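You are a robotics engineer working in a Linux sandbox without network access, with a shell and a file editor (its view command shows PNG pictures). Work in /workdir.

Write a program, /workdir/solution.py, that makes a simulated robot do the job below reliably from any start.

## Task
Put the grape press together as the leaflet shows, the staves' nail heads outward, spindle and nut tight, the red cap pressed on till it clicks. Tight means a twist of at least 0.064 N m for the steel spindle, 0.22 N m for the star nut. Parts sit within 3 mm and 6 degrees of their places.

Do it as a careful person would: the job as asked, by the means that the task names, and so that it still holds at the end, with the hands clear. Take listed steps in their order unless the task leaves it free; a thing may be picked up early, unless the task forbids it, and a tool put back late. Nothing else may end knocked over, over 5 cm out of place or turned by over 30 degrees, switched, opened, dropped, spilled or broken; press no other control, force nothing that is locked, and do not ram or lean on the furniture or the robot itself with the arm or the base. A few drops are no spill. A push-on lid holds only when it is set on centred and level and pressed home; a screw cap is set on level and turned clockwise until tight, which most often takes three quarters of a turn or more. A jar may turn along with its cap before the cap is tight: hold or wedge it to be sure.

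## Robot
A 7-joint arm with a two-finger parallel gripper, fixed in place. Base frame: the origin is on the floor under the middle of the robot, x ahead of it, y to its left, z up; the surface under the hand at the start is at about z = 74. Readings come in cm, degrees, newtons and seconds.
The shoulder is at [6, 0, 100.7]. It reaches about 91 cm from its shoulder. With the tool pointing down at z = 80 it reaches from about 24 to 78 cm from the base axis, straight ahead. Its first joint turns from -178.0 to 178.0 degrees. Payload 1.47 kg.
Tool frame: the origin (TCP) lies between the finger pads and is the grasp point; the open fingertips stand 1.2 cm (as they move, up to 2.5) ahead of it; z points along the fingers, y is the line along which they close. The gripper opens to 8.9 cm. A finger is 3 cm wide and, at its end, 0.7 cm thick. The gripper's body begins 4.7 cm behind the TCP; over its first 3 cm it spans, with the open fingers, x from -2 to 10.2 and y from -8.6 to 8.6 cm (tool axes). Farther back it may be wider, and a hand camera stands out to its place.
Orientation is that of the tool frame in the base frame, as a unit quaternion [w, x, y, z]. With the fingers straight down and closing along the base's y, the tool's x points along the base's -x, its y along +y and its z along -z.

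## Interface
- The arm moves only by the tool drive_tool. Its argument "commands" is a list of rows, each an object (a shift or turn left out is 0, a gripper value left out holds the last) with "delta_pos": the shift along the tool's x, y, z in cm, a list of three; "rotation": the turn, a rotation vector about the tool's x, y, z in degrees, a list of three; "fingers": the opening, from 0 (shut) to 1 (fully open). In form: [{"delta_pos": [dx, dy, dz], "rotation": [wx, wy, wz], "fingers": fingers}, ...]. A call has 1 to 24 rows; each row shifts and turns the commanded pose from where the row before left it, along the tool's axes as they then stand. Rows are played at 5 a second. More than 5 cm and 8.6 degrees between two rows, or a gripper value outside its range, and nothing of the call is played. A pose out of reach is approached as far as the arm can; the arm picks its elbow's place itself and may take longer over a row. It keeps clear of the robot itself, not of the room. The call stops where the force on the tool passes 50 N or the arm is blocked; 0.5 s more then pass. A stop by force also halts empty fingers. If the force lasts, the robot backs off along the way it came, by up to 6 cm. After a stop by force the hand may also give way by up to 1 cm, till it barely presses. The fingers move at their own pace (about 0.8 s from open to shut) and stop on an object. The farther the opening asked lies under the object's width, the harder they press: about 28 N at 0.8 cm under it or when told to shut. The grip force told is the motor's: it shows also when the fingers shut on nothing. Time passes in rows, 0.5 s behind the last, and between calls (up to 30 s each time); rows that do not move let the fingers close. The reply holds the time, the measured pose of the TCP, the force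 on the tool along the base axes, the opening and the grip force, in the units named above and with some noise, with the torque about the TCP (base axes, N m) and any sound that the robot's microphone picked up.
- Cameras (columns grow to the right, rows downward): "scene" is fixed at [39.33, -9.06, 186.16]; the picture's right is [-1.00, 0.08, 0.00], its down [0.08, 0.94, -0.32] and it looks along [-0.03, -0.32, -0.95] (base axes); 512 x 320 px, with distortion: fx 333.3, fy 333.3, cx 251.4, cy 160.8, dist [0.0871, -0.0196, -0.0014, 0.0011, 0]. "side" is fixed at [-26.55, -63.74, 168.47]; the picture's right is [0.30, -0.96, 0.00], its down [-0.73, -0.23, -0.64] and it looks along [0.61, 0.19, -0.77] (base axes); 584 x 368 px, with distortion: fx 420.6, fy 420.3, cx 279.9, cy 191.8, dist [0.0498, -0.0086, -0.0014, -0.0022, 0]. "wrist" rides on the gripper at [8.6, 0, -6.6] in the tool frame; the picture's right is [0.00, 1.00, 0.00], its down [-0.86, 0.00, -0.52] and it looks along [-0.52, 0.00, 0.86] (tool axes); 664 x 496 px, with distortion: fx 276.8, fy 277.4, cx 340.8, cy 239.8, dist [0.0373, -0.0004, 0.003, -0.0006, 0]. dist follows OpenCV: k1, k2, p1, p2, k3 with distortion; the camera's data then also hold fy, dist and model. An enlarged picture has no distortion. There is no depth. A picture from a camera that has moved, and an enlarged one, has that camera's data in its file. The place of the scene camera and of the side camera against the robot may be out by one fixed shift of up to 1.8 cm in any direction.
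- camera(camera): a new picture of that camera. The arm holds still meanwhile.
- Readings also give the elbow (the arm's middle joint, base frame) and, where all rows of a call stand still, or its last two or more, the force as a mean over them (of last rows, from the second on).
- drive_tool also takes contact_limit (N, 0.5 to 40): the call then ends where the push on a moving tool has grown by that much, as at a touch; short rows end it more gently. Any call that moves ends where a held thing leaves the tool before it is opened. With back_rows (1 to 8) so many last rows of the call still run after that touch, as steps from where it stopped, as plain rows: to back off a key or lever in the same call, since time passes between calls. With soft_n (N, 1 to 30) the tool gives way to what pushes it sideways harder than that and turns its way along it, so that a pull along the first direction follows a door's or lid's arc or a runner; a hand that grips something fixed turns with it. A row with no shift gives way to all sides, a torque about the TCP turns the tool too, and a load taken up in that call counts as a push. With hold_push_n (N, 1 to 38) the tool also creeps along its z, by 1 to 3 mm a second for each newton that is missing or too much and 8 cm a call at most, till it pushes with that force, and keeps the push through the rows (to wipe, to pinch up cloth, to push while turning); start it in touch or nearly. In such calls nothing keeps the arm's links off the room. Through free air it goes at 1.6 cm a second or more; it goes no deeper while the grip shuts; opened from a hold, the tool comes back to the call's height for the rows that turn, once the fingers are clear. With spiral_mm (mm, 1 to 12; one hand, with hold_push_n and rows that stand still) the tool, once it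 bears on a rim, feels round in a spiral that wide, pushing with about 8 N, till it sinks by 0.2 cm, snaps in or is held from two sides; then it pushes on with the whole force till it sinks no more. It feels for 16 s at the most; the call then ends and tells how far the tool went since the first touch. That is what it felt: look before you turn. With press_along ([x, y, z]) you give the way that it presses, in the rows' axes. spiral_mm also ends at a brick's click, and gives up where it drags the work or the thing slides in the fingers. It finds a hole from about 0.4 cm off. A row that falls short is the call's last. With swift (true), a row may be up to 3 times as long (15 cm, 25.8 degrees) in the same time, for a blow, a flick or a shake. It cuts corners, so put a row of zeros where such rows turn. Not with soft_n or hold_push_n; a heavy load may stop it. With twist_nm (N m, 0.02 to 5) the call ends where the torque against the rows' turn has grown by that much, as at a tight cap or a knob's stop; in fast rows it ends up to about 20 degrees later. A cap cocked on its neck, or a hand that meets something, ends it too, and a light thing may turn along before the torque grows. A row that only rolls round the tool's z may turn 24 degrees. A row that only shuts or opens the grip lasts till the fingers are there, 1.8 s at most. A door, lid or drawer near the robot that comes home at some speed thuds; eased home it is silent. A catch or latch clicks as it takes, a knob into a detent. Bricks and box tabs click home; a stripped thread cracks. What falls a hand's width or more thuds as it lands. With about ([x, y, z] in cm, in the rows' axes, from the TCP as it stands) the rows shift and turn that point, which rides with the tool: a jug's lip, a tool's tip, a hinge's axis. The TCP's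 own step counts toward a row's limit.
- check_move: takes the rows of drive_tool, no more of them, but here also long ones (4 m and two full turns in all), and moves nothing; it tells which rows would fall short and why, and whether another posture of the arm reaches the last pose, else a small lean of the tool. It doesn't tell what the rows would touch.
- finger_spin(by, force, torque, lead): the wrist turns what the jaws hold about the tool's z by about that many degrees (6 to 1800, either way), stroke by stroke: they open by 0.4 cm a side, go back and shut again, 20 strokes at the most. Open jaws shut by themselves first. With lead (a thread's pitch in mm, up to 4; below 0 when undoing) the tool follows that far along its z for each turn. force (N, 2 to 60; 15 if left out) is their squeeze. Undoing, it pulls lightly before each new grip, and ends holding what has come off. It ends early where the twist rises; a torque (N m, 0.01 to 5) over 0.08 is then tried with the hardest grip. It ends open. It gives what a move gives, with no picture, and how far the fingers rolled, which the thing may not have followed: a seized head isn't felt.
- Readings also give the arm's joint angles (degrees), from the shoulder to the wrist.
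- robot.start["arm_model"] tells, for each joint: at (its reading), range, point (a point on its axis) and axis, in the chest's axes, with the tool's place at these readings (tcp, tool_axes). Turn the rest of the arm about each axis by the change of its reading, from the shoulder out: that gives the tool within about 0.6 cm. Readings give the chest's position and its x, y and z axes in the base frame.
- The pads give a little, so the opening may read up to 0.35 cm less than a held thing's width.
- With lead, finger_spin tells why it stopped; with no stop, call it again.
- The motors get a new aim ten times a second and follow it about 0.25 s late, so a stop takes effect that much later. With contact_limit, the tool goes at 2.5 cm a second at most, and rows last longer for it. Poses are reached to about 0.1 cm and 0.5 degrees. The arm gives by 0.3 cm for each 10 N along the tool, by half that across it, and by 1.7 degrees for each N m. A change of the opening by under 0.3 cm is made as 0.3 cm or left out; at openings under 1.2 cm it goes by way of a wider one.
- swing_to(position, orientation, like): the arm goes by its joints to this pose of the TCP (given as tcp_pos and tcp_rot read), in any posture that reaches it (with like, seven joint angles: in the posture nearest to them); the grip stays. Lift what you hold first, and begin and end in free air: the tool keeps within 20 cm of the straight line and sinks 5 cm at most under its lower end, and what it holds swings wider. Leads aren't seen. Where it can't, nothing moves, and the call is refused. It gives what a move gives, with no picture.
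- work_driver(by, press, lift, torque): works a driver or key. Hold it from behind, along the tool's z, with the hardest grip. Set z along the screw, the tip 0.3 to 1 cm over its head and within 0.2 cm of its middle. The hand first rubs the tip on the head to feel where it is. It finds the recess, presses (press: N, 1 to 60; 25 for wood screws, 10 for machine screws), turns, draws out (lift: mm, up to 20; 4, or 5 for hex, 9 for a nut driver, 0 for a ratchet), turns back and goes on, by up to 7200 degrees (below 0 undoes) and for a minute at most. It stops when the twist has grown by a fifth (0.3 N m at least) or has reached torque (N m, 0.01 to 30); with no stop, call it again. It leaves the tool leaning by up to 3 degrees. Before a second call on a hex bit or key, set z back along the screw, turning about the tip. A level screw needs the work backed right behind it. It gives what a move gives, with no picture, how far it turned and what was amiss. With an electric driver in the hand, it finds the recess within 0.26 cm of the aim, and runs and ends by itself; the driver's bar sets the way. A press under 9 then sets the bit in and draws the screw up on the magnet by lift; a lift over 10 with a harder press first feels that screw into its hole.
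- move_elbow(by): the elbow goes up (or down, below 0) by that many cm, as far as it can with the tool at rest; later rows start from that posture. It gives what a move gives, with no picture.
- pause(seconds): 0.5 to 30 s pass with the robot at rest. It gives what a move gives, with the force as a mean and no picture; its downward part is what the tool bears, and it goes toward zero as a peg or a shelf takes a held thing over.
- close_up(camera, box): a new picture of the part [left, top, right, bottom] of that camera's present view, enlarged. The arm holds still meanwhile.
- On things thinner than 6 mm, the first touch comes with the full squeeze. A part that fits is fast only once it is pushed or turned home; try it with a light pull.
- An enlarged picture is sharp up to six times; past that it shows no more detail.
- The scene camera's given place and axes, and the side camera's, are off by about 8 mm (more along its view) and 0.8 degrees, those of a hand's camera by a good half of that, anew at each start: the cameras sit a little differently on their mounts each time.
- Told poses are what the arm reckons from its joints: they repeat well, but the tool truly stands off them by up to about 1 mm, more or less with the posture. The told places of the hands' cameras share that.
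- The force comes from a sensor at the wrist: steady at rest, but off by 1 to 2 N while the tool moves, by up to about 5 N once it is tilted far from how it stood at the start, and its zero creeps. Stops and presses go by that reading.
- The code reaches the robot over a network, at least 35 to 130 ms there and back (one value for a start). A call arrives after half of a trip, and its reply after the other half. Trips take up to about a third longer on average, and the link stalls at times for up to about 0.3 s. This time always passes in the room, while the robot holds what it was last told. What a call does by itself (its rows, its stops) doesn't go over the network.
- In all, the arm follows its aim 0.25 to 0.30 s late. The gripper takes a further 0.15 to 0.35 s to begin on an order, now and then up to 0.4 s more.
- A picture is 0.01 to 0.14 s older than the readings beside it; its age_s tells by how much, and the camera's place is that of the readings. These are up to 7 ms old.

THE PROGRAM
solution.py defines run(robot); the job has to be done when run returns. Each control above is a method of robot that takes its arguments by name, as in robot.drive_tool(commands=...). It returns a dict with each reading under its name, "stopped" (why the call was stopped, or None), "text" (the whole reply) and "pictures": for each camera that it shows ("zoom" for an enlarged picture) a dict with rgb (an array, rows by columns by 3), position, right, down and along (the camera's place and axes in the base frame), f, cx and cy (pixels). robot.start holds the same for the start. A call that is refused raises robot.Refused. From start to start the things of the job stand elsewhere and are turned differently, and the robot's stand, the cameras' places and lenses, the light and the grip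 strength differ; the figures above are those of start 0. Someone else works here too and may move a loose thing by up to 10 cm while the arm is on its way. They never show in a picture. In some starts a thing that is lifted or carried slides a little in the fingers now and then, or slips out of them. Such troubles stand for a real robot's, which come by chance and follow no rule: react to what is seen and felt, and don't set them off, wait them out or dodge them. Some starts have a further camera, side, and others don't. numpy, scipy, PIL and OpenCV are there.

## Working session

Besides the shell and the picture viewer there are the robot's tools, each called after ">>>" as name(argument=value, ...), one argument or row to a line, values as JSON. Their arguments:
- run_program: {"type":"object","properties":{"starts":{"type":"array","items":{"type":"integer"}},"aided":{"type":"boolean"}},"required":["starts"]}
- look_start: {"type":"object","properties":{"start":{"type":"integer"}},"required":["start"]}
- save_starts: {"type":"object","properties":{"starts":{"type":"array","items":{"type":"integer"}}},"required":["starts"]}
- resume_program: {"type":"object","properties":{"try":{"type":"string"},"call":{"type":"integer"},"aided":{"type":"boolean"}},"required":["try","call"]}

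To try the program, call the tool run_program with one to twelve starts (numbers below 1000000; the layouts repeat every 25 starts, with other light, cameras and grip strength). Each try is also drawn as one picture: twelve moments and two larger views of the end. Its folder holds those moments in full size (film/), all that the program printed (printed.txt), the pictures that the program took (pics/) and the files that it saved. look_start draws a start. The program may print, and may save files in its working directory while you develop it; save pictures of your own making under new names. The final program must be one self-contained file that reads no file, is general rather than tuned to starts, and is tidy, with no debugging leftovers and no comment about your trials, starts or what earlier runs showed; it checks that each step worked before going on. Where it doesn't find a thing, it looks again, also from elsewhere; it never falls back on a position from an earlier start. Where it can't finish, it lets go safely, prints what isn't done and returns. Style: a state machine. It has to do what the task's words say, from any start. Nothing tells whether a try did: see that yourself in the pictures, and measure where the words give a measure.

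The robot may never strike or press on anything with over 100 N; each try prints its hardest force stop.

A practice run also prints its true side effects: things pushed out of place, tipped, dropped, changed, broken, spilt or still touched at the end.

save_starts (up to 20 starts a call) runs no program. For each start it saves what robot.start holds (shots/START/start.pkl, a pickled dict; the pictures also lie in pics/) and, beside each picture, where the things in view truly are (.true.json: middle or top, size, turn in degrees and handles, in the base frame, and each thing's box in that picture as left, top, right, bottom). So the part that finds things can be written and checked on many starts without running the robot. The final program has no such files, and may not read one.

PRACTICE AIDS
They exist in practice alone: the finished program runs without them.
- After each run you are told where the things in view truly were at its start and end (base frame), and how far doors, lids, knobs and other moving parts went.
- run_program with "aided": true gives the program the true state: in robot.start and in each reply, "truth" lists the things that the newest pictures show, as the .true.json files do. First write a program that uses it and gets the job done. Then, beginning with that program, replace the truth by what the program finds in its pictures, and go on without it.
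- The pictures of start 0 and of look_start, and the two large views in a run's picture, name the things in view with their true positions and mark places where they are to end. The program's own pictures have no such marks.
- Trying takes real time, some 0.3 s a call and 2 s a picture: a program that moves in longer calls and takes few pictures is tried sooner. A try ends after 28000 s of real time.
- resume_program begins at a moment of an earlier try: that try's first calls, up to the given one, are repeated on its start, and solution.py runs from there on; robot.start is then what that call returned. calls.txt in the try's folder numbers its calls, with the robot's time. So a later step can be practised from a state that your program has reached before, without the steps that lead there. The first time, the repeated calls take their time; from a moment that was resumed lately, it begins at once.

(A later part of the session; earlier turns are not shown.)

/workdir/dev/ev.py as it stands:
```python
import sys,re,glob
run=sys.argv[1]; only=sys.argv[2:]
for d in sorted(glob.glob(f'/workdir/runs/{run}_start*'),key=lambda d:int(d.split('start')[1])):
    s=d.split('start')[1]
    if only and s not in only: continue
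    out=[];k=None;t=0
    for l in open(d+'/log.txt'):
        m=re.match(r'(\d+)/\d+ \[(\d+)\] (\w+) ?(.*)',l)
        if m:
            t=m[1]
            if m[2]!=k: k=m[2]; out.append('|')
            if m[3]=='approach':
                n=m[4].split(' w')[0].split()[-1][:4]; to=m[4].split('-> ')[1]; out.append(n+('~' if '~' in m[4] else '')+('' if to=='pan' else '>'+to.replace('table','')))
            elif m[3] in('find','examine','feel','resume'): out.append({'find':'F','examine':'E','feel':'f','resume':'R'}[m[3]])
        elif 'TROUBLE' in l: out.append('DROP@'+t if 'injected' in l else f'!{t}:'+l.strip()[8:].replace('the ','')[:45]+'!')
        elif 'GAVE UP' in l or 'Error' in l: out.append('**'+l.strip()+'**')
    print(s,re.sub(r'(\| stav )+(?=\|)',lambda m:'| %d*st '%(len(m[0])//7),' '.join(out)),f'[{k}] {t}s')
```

>>> run_program(
  starts=[2,6,11,3,7,8],
)

```text
start 2: the program ran to its end; ended at 1242 s after 765 calls; force stops 0; side effects: none; picture: runs/024_start2/film.png
truly, at the start (base frame, cm): press pan middle [68.0, 2.5, 78.3], turned -95.0 degrees; oak stave middle [47.5, 29.2, 79.2], turned -80.0 degrees; oak stave middle [52.4, 30.0, 79.2], turned -80.0 degrees; oak stave middle [57.4, 30.9, 79.2], turned -80.0 degrees; oak stave middle [62.3, 31.7, 79.2], turned -80.0 degrees; oak stave middle [67.2, 32.6, 79.2], turned -80.0 degrees; oak stave middle [48.3, 24.3, 79.2], turned -80.0 degrees; oak stave middle [53.3, 25.1, 79.2], turned -80.0 degrees; oak stave middle [58.2, 26.0, 79.2], turned -80.0 degrees; oak stave middle [63.1, 26.8, 79.2], turned -80.0 degrees; oak stave middle [68.1, 27.6, 79.2], turned -80.0 degrees; drain grid middle [72.2, -25.0, 75.7], turned -110.0 degrees; iron hoop middle [47.8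, 4.9, 74.7], turned -87.0 degrees; pressing board middle [57.9, -21.1, 78.0], turned -89.0 degrees; pressing board middle [72.4, -41.7, 78.0], turned 128.0 degrees; thrust plate middle [50.4, -29.6, 74.5], turned 12.0 degrees
truly, at the end (base frame, cm): press pan middle [68.0, 2.5, 78.3], turned -95.0 degrees; oak stave middle [74.2, 6.9, 85.4], turned 85.0 degrees; oak stave middle [52.4, 30.0, 79.2], turned -82.0 degrees; oak stave middle [72.8, 3.6, 85.4], turned 49.0 degrees; oak stave middle [62.3, 31.7, 79.2], turned -80.0 degrees; oak stave middle [67.2, 32.6, 79.2], turned -80.0 degrees; oak stave middle [50.5, 30.8, 77.5], turned 79.0 degrees; oak stave middle [73.4, 10.4, 85.4], turned 121.0 degrees; oak stave middle [56.6, 17.5, 74.5], turned -4.0 degrees; oak stave middle [63.1, 26.8, 79.2], turned -80.0 degrees; oak stave middle [68.1, 27.6, 79.2], turned -80.0 degrees; drain grid middle [68.4, 7.5, 82.7], turned 7.0 degrees; iron hoop middle [47.8, 4.9, 74.7], turned -87.0 degrees; pressing board middle [72.4, -16.1, 75.6], turned -81.0 degrees; pressing board middle [71.1, 7.1, 86.6], turned -95.0 degrees; thrust plate middle [50.5, -30.0, 74.5], turned 12.0 degrees
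Trouble in 'inject': injected
Trouble in 'prepare': there is no way to grip the spindle
Trouble in 'prepare': there is no way to grip the spindle
Trouble in 'prepare': there is no way to grip the spindle
Trouble in 'prepare': there is no way to grip the spindle
Trouble in 'prepare': there is no way to grip the spindle
Trouble in 'inject': injected
Trouble in 'inject': injected
Trouble in 'grasp': the fingers missed the stave
Trouble in 'inject': injected
Trouble in 'inject': injected
Trouble in 'inject': injected
Trouble in 'feel': the cup does not go in
Trouble in 'feel': the cup does not go in
Trouble in 'feel': the cup does not go in
Trouble in 'feel': the cup does not go in
Trouble in 'feel': the cup does not go in
The press is put together.
done 6 t 1242.3 real 1455

start 6: the program ran to its end; ended at 1270 s after 783 calls; force stops 0; side effects: none; picture: runs/024_start6/film.png
truly, at the start (base frame, cm): press pan middle [62.1, 0.9, 78.3], turned -87.0 degrees; oak stave middle [44.6, 30.2, 79.2], turned -90.0 degrees; oak stave middle [49.6, 30.2, 79.2], turned -90.0 degrees; oak stave middle [54.6, 30.3, 79.2], turned -90.0 degrees; oak stave middle [59.6, 30.3, 79.2], turned -90.0 degrees; oak stave middle [64.6, 30.3, 79.2], turned -90.0 degrees; oak stave middle [44.7, 25.2, 79.2], turned -90.0 degrees; oak stave middle [49.7, 25.2, 79.2], turned -90.0 degrees; oak stave middle [54.7, 25.3, 79.2], turned -90.0 degrees; oak stave middle [59.7, 25.3, 79.2], turned -90.0 degrees; oak stave middle [64.7, 25.3, 79.2], turned -90.0 degrees; drain grid middle [62.5, -23.9, 75.7], turned 112.0 degrees; iron hoop middle [40.2, 8.0, 74.7], turned -80.0 degrees; pressing board middle [43.8, -26.0, 78.0], turned -177.0 degrees; pressing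 board middle [59.5, -39.4, 78.0], turned 84.0 degrees; thrust plate middle [44.5, -16.1, 74.5], turned -79.0 degrees
truly, at the end (base frame, cm): press pan middle [62.1, 0.9, 78.3], turned -87.0 degrees; oak stave middle [67.7, 6.1, 85.4], turned 93.0 degrees; oak stave middle [55.9, 17.7, 75.7], turned 12.0 degrees; oak stave middle [54.6, 30.3, 79.2], turned -90.0 degrees; oak stave middle [59.6, 30.3, 79.2], turned -90.0 degrees; oak stave middle [64.6, 30.3, 79.2], turned -90.0 degrees; oak stave middle [59.9, 19.5, 74.5], turned 110.0 degrees; oak stave middle [66.4, 9.5, 85.4], turned 129.0 degrees; oak stave middle [66.7, 2.6, 85.4], turned 57.0 degrees; oak stave middle [59.7, 25.3, 79.2], turned -90.0 degrees; oak stave middle [65.5, 25.3, 79.2], turned -90.0 degrees; drain grid middle [61.9, 5.8, 82.7], turned -143.0 degrees; iron hoop middle [40.2, 8.0, 74.7], turned -80.0 degrees; pressing board middle [64.1, -21.8, 75.6], turned -132.0 degrees; pressing board middle [64.6, 6.0, 86.6], turned -87.0 degrees; thrust plate middle [44.5, -16.1, 74.5], turned -79.0 degrees
Trouble in 'inject': injected
Trouble in 'grasp': the fingers missed the drain grid
Trouble in 'inject': injected
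Trouble in 'inject': injected
Trouble in 'inject': injected
Trouble in 'inject': injected
Trouble in 'inject': injected
Trouble in 'feel': the cup does not go in
Trouble in 'feel': the cup does not go in
Trouble in 'feel': the cup does not go in
Trouble in 'feel': the cup does not go in
Trouble in 'feel': the cup does not go in
The press is put together.
done 7 t 1269.7 real 1482

start 11: the program ran to its end; ended at 1324 s after 789 calls; force stops 0; side effects: none; picture: runs/024_start11/film.png
truly, at the start (base frame, cm): press pan middle [57.5, 33.3, 78.3], turned -43.0 degrees; oak stave middle [27.0, 48.6, 79.2], turned -34.0 degrees; oak stave middle [29.8, 52.8, 79.2], turned -34.0 degrees; oak stave middle [32.6, 56.9, 79.2], turned -34.0 degrees; oak stave middle [35.3, 61.1, 79.2], turned -34.0 degrees; oak stave middle [38.1, 65.2, 79.2], turned -34.0 degrees; oak stave middle [31.1, 45.8, 79.2], turned -34.0 degrees; oak stave middle [33.9, 50.0, 79.2], turned -34.0 degrees; oak stave middle [36.7, 54.1, 79.2], turned -34.0 degrees; oak stave middle [39.5, 58.3, 79.2], turned -34.0 degrees; oak stave middle [42.3, 62.4, 79.2], turned -34.0 degrees; drain grid middle [75.6, 20.6, 75.7], turned -48.0 degrees; iron hoop middle [34.8, 25.2, 74.7], turned -43.0 degrees; pressing board middle [67.5, 11.2, 78.0], turned -54.0 degrees; pressing board middle [84.7, 10.0, 78.0], turned 71.0 degrees; thrust plate middle [46.7, 15.5, 74.5], turned -87.0 degrees
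truly, at the end (base frame, cm): press pan middle [57.5, 33.3, 78.3], turned -43.0 degrees; oak stave middle [57.9, 40.9, 85.4], turned 138.0 degrees; oak stave middle [23.4, 60.7, 76.6], turned 137.0 degrees; oak stave middle [31.1, 60.2, 79.2], turned -43.0 degrees; oak stave middle [34.5, 63.8, 79.2], turned -43.0 degrees; oak stave middle [38.0, 67.5, 79.2], turned -43.0 degrees; oak stave middle [19.4, 56.4, 75.4], turned 18.0 degrees; oak stave middle [59.6, 37.7, 85.4], turned 101.0 degrees; oak stave middle [54.6, 42.4, 85.4], turned 173.0 degrees; oak stave middle [38.2, 60.4, 79.2], turned -43.0 degrees; oak stave middle [41.6, 64.0, 79.2], turned -43.0 degrees; drain grid middle [53.9, 36.7, 82.7], turned -26.0 degrees; iron hoop middle [34.8, 25.2, 74.7], turned -43.0 degrees; pressing board middle [60.7, 8.0, 75.6], turned 104.0 degrees; pressing board middle [55.7, 38.7, 86.6], turned -43.0 degrees; thrust plate middle [46.3, 15.2, 74.5], turned -89.0 degrees
Trouble in 'inject': injected
Trouble in 'prepare': there is no way to grip the spindle
Trouble in 'prepare': there is no way to grip the spindle
Trouble in 'prepare': there is no way to grip the spindle
Trouble in 'prepare': there is no way to grip the spindle
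Trouble in 'prepare': there is no way to grip the spindle
Trouble in 'inject': injected
Trouble in 'inject': injected
Trouble in 'inject': injected
Trouble in 'inject': injected
Trouble in 'inject': injected
Trouble in 'feel': the cup does not go in
Trouble in 'feel': the cup does not go in
Trouble in 'feel': the cup does not go in
Trouble in 'feel': the cup does not go in
Trouble in 'find': the cup is not to be seen
The press is put together.
done 6 t 1323.9 real 1570

start 3: the program ran to its end; ended at 1657 s after 1046 calls; force stops 0; side effects: none; picture: runs/024_start3/film.png
truly, at the start (base frame, cm): press pan middle [49.7, 42.0, 78.3], turned -52.0 degrees; oak stave middle [19.3, 59.1, 79.2], turned -62.0 degrees; oak stave middle [23.7, 61.4, 79.2], turned -62.0 degrees; oak stave middle [28.1, 63.8, 79.2], turned -62.0 degrees; oak stave middle [32.5, 66.1, 79.2], turned -62.0 degrees; oak stave middle [36.9, 68.5, 79.2], turned -62.0 degrees; oak stave middle [21.6, 54.7, 79.2], turned -62.0 degrees; oak stave middle [26.0, 57.0, 79.2], turned -62.0 degrees; oak stave middle [30.4, 59.4, 79.2], turned -62.0 degrees; oak stave middle [34.8, 61.7, 79.2], turned -62.0 degrees; oak stave middle [39.3, 64.1, 79.2], turned -62.0 degrees; drain grid middle [73.5, 26.4, 75.7], turned -58.0 degrees; iron hoop middle [31.2, 30.3, 74.7], turned -37.0 degrees; pressing board middle [68.1, -0.4, 78.0], turned -28.0 degrees; pressing board middle [82.1, 15.0, 78.0], turned -152.0 degrees; thrust plate middle [61.6, 21.3, 74.5], turned 129.0 degrees
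truly, at the end (base frame, cm): press pan middle [49.7, 42.0, 78.3], turned -52.0 degrees; oak stave middle [29.8, 52.0, 75.7], turned -117.0 degrees; oak stave middle [23.6, 61.4, 79.2], turned -62.0 degrees; oak stave middle [48.3, 51.5, 85.4], turned 164.0 degrees; oak stave middle [52.5, 46.0, 85.4], turned 92.0 degrees; oak stave middle [36.9, 68.5, 79.2], turned -62.0 degrees; oak stave middle [21.6, 54.7, 79.2], turned -62.0 degrees; oak stave middle [25.9, 57.1, 79.2], turned -62.0 degrees; oak stave middle [51.3, 49.4, 85.4], turned 128.0 degrees; oak stave middle [39.1, 58.3, 76.0], turned 53.0 degrees; oak stave middle [39.3, 64.1, 79.2], turned -62.0 degrees; drain grid middle [73.5, 26.4, 75.7], turned -58.0 degrees; iron hoop middle [31.2, 30.3, 74.7], turned -37.0 degrees; pressing board middle [70.6, 17.5, 75.6], turned 4.0 degrees; pressing board middle [48.9, 47.5, 86.6], turned -52.0 degrees; thrust plate middle [61.9, 21.5, 74.5], turned 127.0 degrees
Trouble in 'inject': injected
Trouble in 'prepare': there is no way to grip the spindle
Trouble in 'prepare': there is no way to grip the spindle
Trouble in 'prepare': there is no way to grip the spindle
Trouble in 'prepare': there is no way to grip the spindle
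Trouble in 'carry': the pan is not where it was
Trouble in 'grasp': the fingers missed the drain grid
Trouble in 'prepare': there is no way to grip the drain grid
Trouble in 'grasp': the fingers missed the drain grid
Trouble in 'grasp': the fingers missed the drain grid
Trouble in 'grasp': the fingers missed the drain grid
Trouble in 'grasp': the fingers missed the drain grid
Trouble in 'grasp': the fingers missed the stave
Trouble in 'grasp': the fingers missed the stave
Trouble in 'inject': injected
Trouble in 'carry': the pan is not where it was
Trouble in 'inject': injected
Trouble in 'inject': injected
Trouble in 'inject': injected
Trouble in 'feel': the cup does not go in
Trouble in 'feel': the cup does not go in
Trouble in 'feel': the cup does not go in
Trouble in 'feel': the cup does not go in
Trouble in 'feel': the cup does not go in
The press is put together.
done 5 t 1657.0 real 1841

start 7: the program ran to its end; ended at 1289 s after 690 calls; force stops 2, the hardest at 50 N; side effects: none; picture: runs/024_start7/film.png
truly, at the start (base frame, cm): press pan middle [60.2, -6.5, 78.3], turned -97.0 degrees; oak stave middle [40.3, 24.1, 79.2], turned -86.0 degrees; oak stave middle [45.3, 24.5, 79.2], turned -86.0 degrees; oak stave middle [50.3, 24.9, 79.2], turned -86.0 degrees; oak stave middle [55.3, 25.3, 79.2], turned -86.0 degrees; oak stave middle [60.3, 25.7, 79.2], turned -86.0 degrees; oak stave middle [40.7, 19.1, 79.2], turned -86.0 degrees; oak stave middle [45.7, 19.5, 79.2], turned -86.0 degrees; oak stave middle [50.7, 19.9, 79.2], turned -86.0 degrees; oak stave middle [55.7, 20.3, 79.2], turned -86.0 degrees; oak stave middle [60.6, 20.7, 79.2], turned -86.0 degrees; drain grid middle [59.9, -44.5, 75.7], turned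 65.0 degrees; iron hoop middle [35.1, -3.5, 74.7], turned 1.0 degrees; pressing board middle [30.1, -38.2, 78.0], turned 40.0 degrees; pressing board middle [68.7, -31.3, 78.0], turned 23.0 degrees; thrust plate middle [36.1, -16.5, 74.5], turned 2.0 degrees
truly, at the end (base frame, cm): press pan middle [60.2, -6.5, 78.3], turned -97.0 degrees; oak stave middle [66.6, -2.4, 85.4], turned 83.0 degrees; oak stave middle [58.3, 13.2, 75.4], turned 2.0 degrees; oak stave middle [50.3, 24.9, 79.2], turned -86.0 degrees; oak stave middle [55.3, 25.3, 79.2], turned -86.0 degrees; oak stave middle [60.3, 25.7, 79.2], turned -86.0 degrees; oak stave middle [44.9, 9.6, 74.5], turned 147.0 degrees; oak stave middle [65.9, 1.1, 85.4], turned 119.0 degrees; oak stave middle [65.1, -5.6, 85.4], turned 47.0 degrees; oak stave middle [55.7, 20.3, 79.2], turned -86.0 degrees; oak stave middle [60.6, 20.7, 79.2], turned -86.0 degrees; drain grid middle [61.0, -1.7, 82.7], turned 99.0 degrees; iron hoop middle [35.1, -3.5, 74.7], turned 1.0 degrees; pressing board middle [39.1, -41.1, 78.0], turned 83.0 degrees; pressing board middle [63.6, -2.0, 86.6], turned -97.0 degrees; thrust plate middle [36.1, -16.5, 74.5], turned 2.0 degrees
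Trouble in 'carry': it slipped out of the fingers
Trouble in 'inject': injected
Trouble in 'feel': the spindle does not go in
Trouble in 'feel': the spindle does not go in
Trouble in 'prepare': there is no way to grip the spindle
Trouble in 'prepare': there is no way to grip the spindle
Trouble in 'prepare': there is no way to grip the spindle
Trouble in 'inject': injected
Trouble in 'inject': injected
Trouble in 'inject': injected
Trouble in 'inject': injected
Trouble in 'inject': injected
Trouble in 'grasp': the fingers met something on their way to the cup
Trouble in 'grasp': the fingers met something on their way to the cup
Trouble in 'approach': the arm did not get through (stopped in row 19: the force on the tool passed its limit at 50 N (the readings are from after the stop); the commanded pose is now the measured one)
Trouble in 'approach': the arm did not get through (stopped in row 23: the force on the tool passed its limit at 50 N (the readings are from after the stop); the commanded pose is now the measured one)
Trouble in 'grasp': the fingers met something on their way to the cup
The press is put together.
done 6 t 1289.1 real 1429

start 8: the program ran to its end; ended at 1392 s after 787 calls; force stops 3, the hardest at 50 N; side effects: none; picture: runs/024_start8/film.png
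truly, at the start (base frame, cm): press pan middle [68.7, 1.3, 78.3], turned -91.0 degrees; oak stave middle [47.1, 28.5, 79.2], turned -92.0 degrees; oak stave middle [52.1, 28.3, 79.2], turned -92.0 degrees; oak stave middle [57.1, 28.1, 79.2], turned -92.0 degrees; oak stave middle [62.1, 28.0, 79.2], turned -92.0 degrees; oak stave middle [67.1, 27.8, 79.2], turned -92.0 degrees; oak stave middle [46.9, 23.5, 79.2], turned -92.0 degrees; oak stave middle [51.9, 23.3, 79.2], turned -92.0 degrees; oak stave middle [56.9, 23.1, 79.2], turned -92.0 degrees; oak stave middle [61.9, 23.0, 79.2], turned -92.0 degrees; oak stave middle [66.9, 22.8, 79.2], turned -92.0 degrees; drain grid middle [74.6, -34.1, 75.7], turned -86.0 degrees; iron hoop middle [48.5, 8.0, 74.7], turned -83.0 degrees; pressing board middle [49.2, -28.8, 78.0], turned 13.0 degrees; pressing board middle [60.4, -43.4, 78.0], turned 91.0 degrees; thrust plate middle [53.1, -9.4, 74.5], turned -111.0 degrees
truly, at the end (base frame, cm): press pan middle [68.6, 1.4, 78.3], turned -91.0 degrees; oak stave middle [74.5, 6.1, 85.4], turned 88.0 degrees; oak stave middle [68.5, 18.4, 75.4], turned -84.0 degrees; oak stave middle [57.1, 28.1, 79.2], turned -92.0 degrees; oak stave middle [62.1, 28.0, 79.2], turned -92.0 degrees; oak stave middle [67.1, 27.8, 79.2], turned -92.0 degrees; oak stave middle [58.6, 11.6, 75.6], turned 26.0 degrees; oak stave middle [73.5, 9.6, 85.4], turned 125.0 degrees; oak stave middle [73.3, 2.8, 85.4], turned 53.0 degrees; oak stave middle [61.9, 23.0, 79.2], turned -92.0 degrees; oak stave middle [66.9, 22.8, 79.2], turned -92.0 degrees; drain grid middle [68.8, 6.3, 82.7], turned -45.0 degrees; iron hoop middle [48.4, 8.0, 74.7], turned -83.0 degrees; pressing board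 middle [50.1, -31.1, 78.0], turned -35.0 degrees; pressing board middle [71.4, 6.3, 86.6], turned -92.0 degrees; thrust plate middle [53.1, -9.4, 74.5], turned -111.0 degrees
Trouble in 'inject': injected
Trouble in 'carry': the stand is not where it was
Trouble in 'feel': the spindle does not go in
Trouble in 'prepare': there is no way to grip the spindle
Trouble in 'prepare': there is no way to grip the spindle
Trouble in 'prepare': there is no way to grip the spindle
Trouble in 'inject': injected
Trouble in 'inject': injected
Trouble in 'inject': injected
Trouble in 'inject': injected
Trouble in 'inject': injected
Trouble in 'feel': the cup does not go in
Trouble in 'carry': the arm did not get through (stopped in row 1: the force on the tool passed its limit at 50 N (the readings are from after the stop); the commanded pose is now the measured one)
Trouble in 'feel': the cup does not go in
Trouble in 'carry': the arm did not get through (stopped in row 1: the force on the tool passed its limit at 50 N (the readings are from after the stop); the commanded pose is now the measured one)
Trouble in 'carry': the arm did not get through (stopped in row 1: the force on the tool passed its limit at 50 N (the readings are from after the stop); the commanded pose is now the measured one)
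The press is put together.
done 6 t 1392.3 real 1566
```

```bash
cd /workdir/dev && python ev.py 024 | sed 's/there is no way to grip/NOGRIP/g; s/fingers missed/MISS/g; s/\( f\)\{4,\}/ f+/g; s/fingers met something on their way to/MET/g' | cut -c1-1100; grep -h "INJECT\|  out " ../runs/024_start{2,6,11,3,7,8}/log.txt | grep -v INJECT | awk '{print $2,$3,$4}' | sed 's/\[.*//' | sort | awk '{k=$1; v=($2~/^[0-9]/)?$2:$3; a[k]=a[k]" "v} END{for(k in a) print k":"a[k]}'
```

```text
2 | E spou>0 E spou | spin DROP@182 F E !214:NOGRIP spindle! E !240:NOGRIP spindle! E !271:NOGRIP spindle! E !298:NOGRIP spindle! E !324:NOGRIP spindle! **GAVE UP spindle** grid DROP@351 F E grid | stav DROP@440 stav | 1*st | stav E stav>rack !572:MISS stave! stav DROP@598 stav | boar DROP@658 boar | cup DROP@706 F E cup f+ !815:cup does not go in! E cup f+ !914:cup does not go in! E cup f+ !1012:cup does not go in! E cup f+ !1112:cup does not go in! E cup f+ !1212:cup does not go in! **GAVE UP cup** [6] 1242s
3 | E spou | spin DROP@134 F E !170:NOGRIP spindle! E !202:NOGRIP spindle! E !232:NOGRIP spindle! E !266:NOGRIP spindle! E spin>stand f E spin f f !438:pan is not where it was! f f **GAVE UP spindle** F grid !497:MISS drain grid! E !519:NOGRIP drain grid! E grid !556:MISS drain grid! E grid !593:MISS drain grid! E F E grid>0 !668:MISS drain grid! E grid !712:MISS drain grid! **GAVE UP drain grid** stav F stav E stav !776:MISS stave! stav !790:MISS stave! stav DROP@817 stav !845:pan is not where it was! F stav | 1*st | stav DROP@977 stav f f f | boar DROP@1066 boar | cup DROP@1127 F E cup f+ !1238:cup does not go in! E cup f+ !1338:cup does not go in! E cup f+ !1434:cup does not go in! E cup f+ !1530:cup does not go in! E cup f+ !1624:cup does not go in! **GAVE UP cup** [5] 1657s
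6 | E spou>0 E spou | spin DROP@190 F E spin | grid !390:MISS drain grid! E grid DROP@450 F E grid | stav DROP@552 stav | 1*st | stav DROP@636 stav | boar DROP@688 boar | cup DROP@748 F E cup f+ !845:cup does not go in! E cup f+ !944:cup does not go in! E cup f+ !1041:cup does not go in! E cup f+ !1142:cup does not go in! E cup f+ !1239:cup does not go in! **GAVE UP cup** [7] 1270s
7 | E spou !108:it slipped out of fingers! F E spou f | spin DROP@233 F E spin>stand f+ !343:spindle does not go in! E spin>stand E spin f+ !627:spindle does not go in! E !656:NOGRIP spindle! E !684:NOGRIP spindle! E !713:NOGRIP spindle! **GAVE UP spindle** grid DROP@740 F E grid | stav DROP@835 stav | stav f | stav DROP@947 stav | boar DROP@998 boar | cup DROP@1053 F E cup>80 !1114:MET cup! E cup>80 !1156:MET cup! E cup>80 !1173:arm did not get through (stopped in row 19: f! E cup>80 !1208:arm did not get through (stopped in row 23: f! E cup>80 !1265:MET cup! **GAVE UP cup** [6] 1289s
8 | E spou | spin DROP@142 F E spin>stand !208:stand is not where it was! F E spin>stand E spin f+ !531:spindle does not go in! E !560:NOGRIP spindle! E !589:NOGRIP spindle! E !619:NOGRIP spindle! **GAVE UP spindle** grid DROP@650 F E grid f | stav DROP@752 stav | 1*st | stav DROP@844 stav | boar DROP@896 boar | cup DROP@957 F E cup>0 f+ !1056:cup does not go in! E cup>0 f+ !1139:arm did not get through (stopped in row 1: fo! E cup>0 f+ !1232:cup does not go in! E cup>0 f !1291:arm did not get through (stopped in row 1: fo! E cup>0 f f f !1360:arm did not get through (stopped in row 1: fo! **GAVE UP cup** [6] 1392s
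11 | E spou f | spin DROP@138 F E !168:NOGRIP spindle! E !202:NOGRIP spindle! E !234:NOGRIP spindle! E !266:NOGRIP spindle! E !301:NOGRIP spindle! **GAVE UP spindle** grid DROP@338 F E grid | stav DROP@438 stav | 1*st | stav E stav>89 DROP@556 stav F stav f f | boar DROP@661 boar>0 E boar | cup DROP@766 F E cup f+ !869:cup does not go in! E cup f+ !971:cup does not go in! E F E cup f+ !1124:cup does not go in! E cup f+ !1229:cup does not go in! E F !1255:cup is not to be seen! **GAVE UP cup** [6] 1324s
drain: 0.47 0.86 0.90 1.06 1.13 1.13 1.14 1.14 1.20 1.22 1.24 1.25 1.26
spindle: 0.91 0.92 0.92 0.92 0.94 0.96 0.96 0.98 0.98 0.98 0.98 0.98 0.98 0.99 0.99 1.01 1.01 1.01 1.02 1.03 1.04 1.04 1.04 1.05 1.06 1.06 1.07 1.13 1.36
spout: 1.10 1.15 1.17 1.19 1.20 1.22 1.22 1.23 1.28
cup:     0.79 0.83 0.89 0.91 0.93 0.94 0.94 0.96 0.96 0.97 0.97 0.99 0.99 1.01 1.09 1.10 1.12 1.13 1.22 1.25 1.25 1.25 1.25 1.25 1.25 1.26 1.26 1.26 1.27 1.27 1.28
stave: 0.91 1.00 1.15
pressing: 1.14
```

```bash
cd /workdir/dev; wc -l p*.py z_dev.py; cat build.sh; cat z_dev.py
```

```text
    71 p0_head.py
   112 p1_mesh.py
   194 p2_parts.py
   152 p3_view.py
   289 p4_search.py
   162 p5_arm.py
   255 p6_world.py
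   141 p7_eyes.py
   638 p8_job.py
    99 z_dev.py
  2113 total
#!/bin/bash
cd /workdir/dev
if [ "$1" = final ]; then cat p[0-9]_*.py > ../solution.py; else cat p[0-9]_*.py > ../solution.py; sed "s/__STOP__/${1:-None}/; s/__SCRIPT__/${2:-None}/" z_dev.py >> ../solution.py; fi
python -m py_compile ../solution.py && wc -l ../solution.py


# ================================================================ development wrapper
import pickle as _pk, time as _tm, traceback as _tb
np.set_printoptions(precision=2, suppress=True, linewidth=220)
STOP_AT = __STOP__
SCRIPT = __SCRIPT__
_LOG = []
def _log(*a):
    with open("log.txt", "a") as f: print(*a, file=f)
def _snap(job):
    w = job.world; names = {id(w.pan): 0, id(w.rack): 2, id(w.stand): 3}
    return dict(things=[(t.local, None if t.base is None else names[id(t.base)]) for t in (w.pan, w.leaflet, w.rack, w.stand, *w.parts)],
                outline=w.outline, mount=job.arm.mount, tone=job.eyes.tone, load=job.arm.load and (job.arm.load[0].name, job.arm.load[1]),
                thing=None if job.thing is None else ([w.pan, w.leaflet, w.rack, w.stand, *w.parts].index(job.thing)), done=[w.parts.index(t) for t in job.done])
def _mesh_name(m):
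    for k in (PAN, RACK, STAND, SPINDLE, GRID, STAVE, HOOP, BOARD, PLATE, NUT, CAP, CUP, SPOUT):
        if m is k.mesh: return k.name
        if m.solids[0] is k.mesh.solids[0]: return k.name + "+"
    return "rack*"
def run(robot):
    global fit_pose, colour_share
    t0 = _tm.time(); job = Job(robot); arm = job.arm; cur = ["", 0]
    fit0, col0 = fit_pose, colour_share
    def fit(mesh, T, views, sigma, reaches, covers=(), frame=None):
        U, s = fit0(mesh, T, views, sigma, reaches, covers, frame)
        if cur[0] not in ("survey", "calibrate", "identify"):
            c = mesh.centre(); F = pose(R=frame[:3, :3]) if frame is not None else np.eye(4)
            _log("      fit", _mesh_name(mesh), "r%.2f" % reaches[0], "s%.2f" % s, (apply(U, c) - apply(T, c)) @ F[:3, :3], rotvec(inv(F) @ U @ inv(T) @ F).round(1))
        return U, s
    def col(*a):
        s = col0(*a)
        if s < 0.6: _log("      colour %.2f" % s)
        return s
    fit_pose, colour_share = fit, col
    read0, pic0 = arm.read, arm.picture
    def read(reply):
        if reply.get("stopped") or reply.get("heard"):
            _log("      stop", str(reply.get("stopped"))[:110], reply.get("heard", ""), np.array(reply["tcp_pos"]), "F", reply["ft_force"], "M", reply["moment"], "w", reply["gripper_width"])
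        elif cur[0] == "screw_nut" and abs(reply["moment"][2]) > 0.06: _log("      M", reply["moment"][2], reply["joint angles"][6], reply["gripper_width"])
        return read0(reply)
    def picture():
        v = pic0(); cur[1] += 1
        _log("      pic", cur[1], "err", (arm.tool - arm.aim)[:3, 3], "q", arm.joints.round().astype(int))
        with open("meta.pkl", "ab") as f:
            _pk.dump(dict(_snap(job), n=cur[1], state=cur[0], tool=v.tool, width=arm.width, lens=(v.f, v.c, v.dist), png=cv2.imencode(".png", v.rgb)[1]), f)
        return v
    arm.read, arm.picture = read, picture
    _pk.dump({k: v for k, v in robot.start.items() if k != "pictures"} | {"pictures": {"scene": {k: v for k, v in robot.start["pictures"]["scene"].items() if k != "rgb"}}}, open("start.pkl", "wb"))
    rng = np.random.default_rng(int(abs(robot.start["tcp_pos"][0] * 100) + robot.start["pictures"]["wrist"]["rgb"].sum()) % 100000)
    out0, lead0 = job.eyes.make_out, leaders; rated = []
    def lead(kind, R, count):
        if isinstance(R, list): rated[:] = [R]
        return lead0(kind, R, count)
    def make_out(thing, search, places):
        c = cur[0]; cur[0] = "identify"; rated.clear(); T = out0(thing, search, places); cur[0] = c
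        if rated: _log("      out", thing.kind.name, *["%.2f %s %s" % ([m for m, X in rated[0] if X is U][0], apply(U, thing.kind.centre).round(1), -U[2, :3]) for U in lead0(thing.kind, rated[0], 2)])
        return T
    globals()["leaders"], job.eyes.make_out = lead, make_out
    pending = {}
    def inject():
        leave = job.seated_tool()
        R = [arm.aim] + job.world.route(arm.aim, shift(z=max(job.world.lift(leave, arm.width, job.world.points(), arm.load), job.seat.mouth + 2)) @ leave, arm.width, arm.load)
        L = rng.uniform(2, 20); P = []
        for a, b in zip(R, R[1:]):
            d = np.linalg.norm((b - a)[:3, 3])
            if d >= L: P.append(shift(*(b - a)[:3, 3] * L / d) @ a); break
            P.append(b); L -= d
        arm.line(*P); arm.line(arm.aim @ turn(*rng.normal(0, 3, 3)))
        _log("      INJECT", arm.load[0].name, (arm.aim - job.plan.take)[:3, 3].round(1))
        arm.load = None; arm.fingers(job.plan.width + 1.5)
        raise Dropped("injected")
    state = job.survey
    while state:
        if SCRIPT and job.steps and not pending:
            job.steps = [job.steps[abs(k) - 1] for k in SCRIPT]; pending = {id(s): k < 0 for s, k in zip(job.steps, SCRIPT)}
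        if SCRIPT and state == job.let_go and job.steps and not arm.load and len(job.done) < len(job.steps):
            _log("   GAVE UP", job.steps.pop(len(job.done)).kind.name); job.setbacks = job.moves = 0; state = job.choose
            job.thing.failures = 99
        if state == job.carry and job.steps and pending.get(id(job.steps[len(job.done)])) and job.thing.kind is job.steps[len(job.done)].kind:
            pending[id(job.steps[len(job.done)])] = False; state = inject
        cur[0] = state.__name__
        extra = ""
        if cur[0] == "approach":
            extra = f"{job.thing.kind.name} w{job.plan.width:.1f}{'~' * job.plan.loose} o{job.plan.opening:.1f} take {arm.chain.polar(job.plan.take).round()} leave {arm.chain.polar(job.plan.leave).round()} -> {job.seat.base.kind.name if job.seat.base else 'table%d' % tilt_of(job.plan.target)}"
        if cur[0] in ("release", "feel", "start_thread") and arm.load:
            extra = f"{(arm.tool - job.seated_tool())[:3, 3]} F {arm.force}"
        if cur[0] == "lower": extra = f"{job.aside}" if job.aside.any() else ""
        if cur[0] == "carry": extra = f"w {arm.width} F {arm.force}"
        _log(f"{arm.reply['t']:.0f}/{_tm.time() - t0:.0f} [{len(job.done)}] {cur[0]}", extra)
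        if cur[0] == STOP_AT or STOP_AT == len(job.done): break
        try:
            state = state()
        except (Trouble, robot.Refused) as trouble:
            _log("   TROUBLE", trouble); state = job.troubled(state, trouble)
        except Exception:
            _log(_tb.format_exc()); print(_tb.format_exc()[-600:]); break
    _pk.dump(_snap(job), open("end.pkl", "wb"))
    print("done", len(job.done), "t", arm.reply["t"], "real", round(_tm.time() - t0))
```

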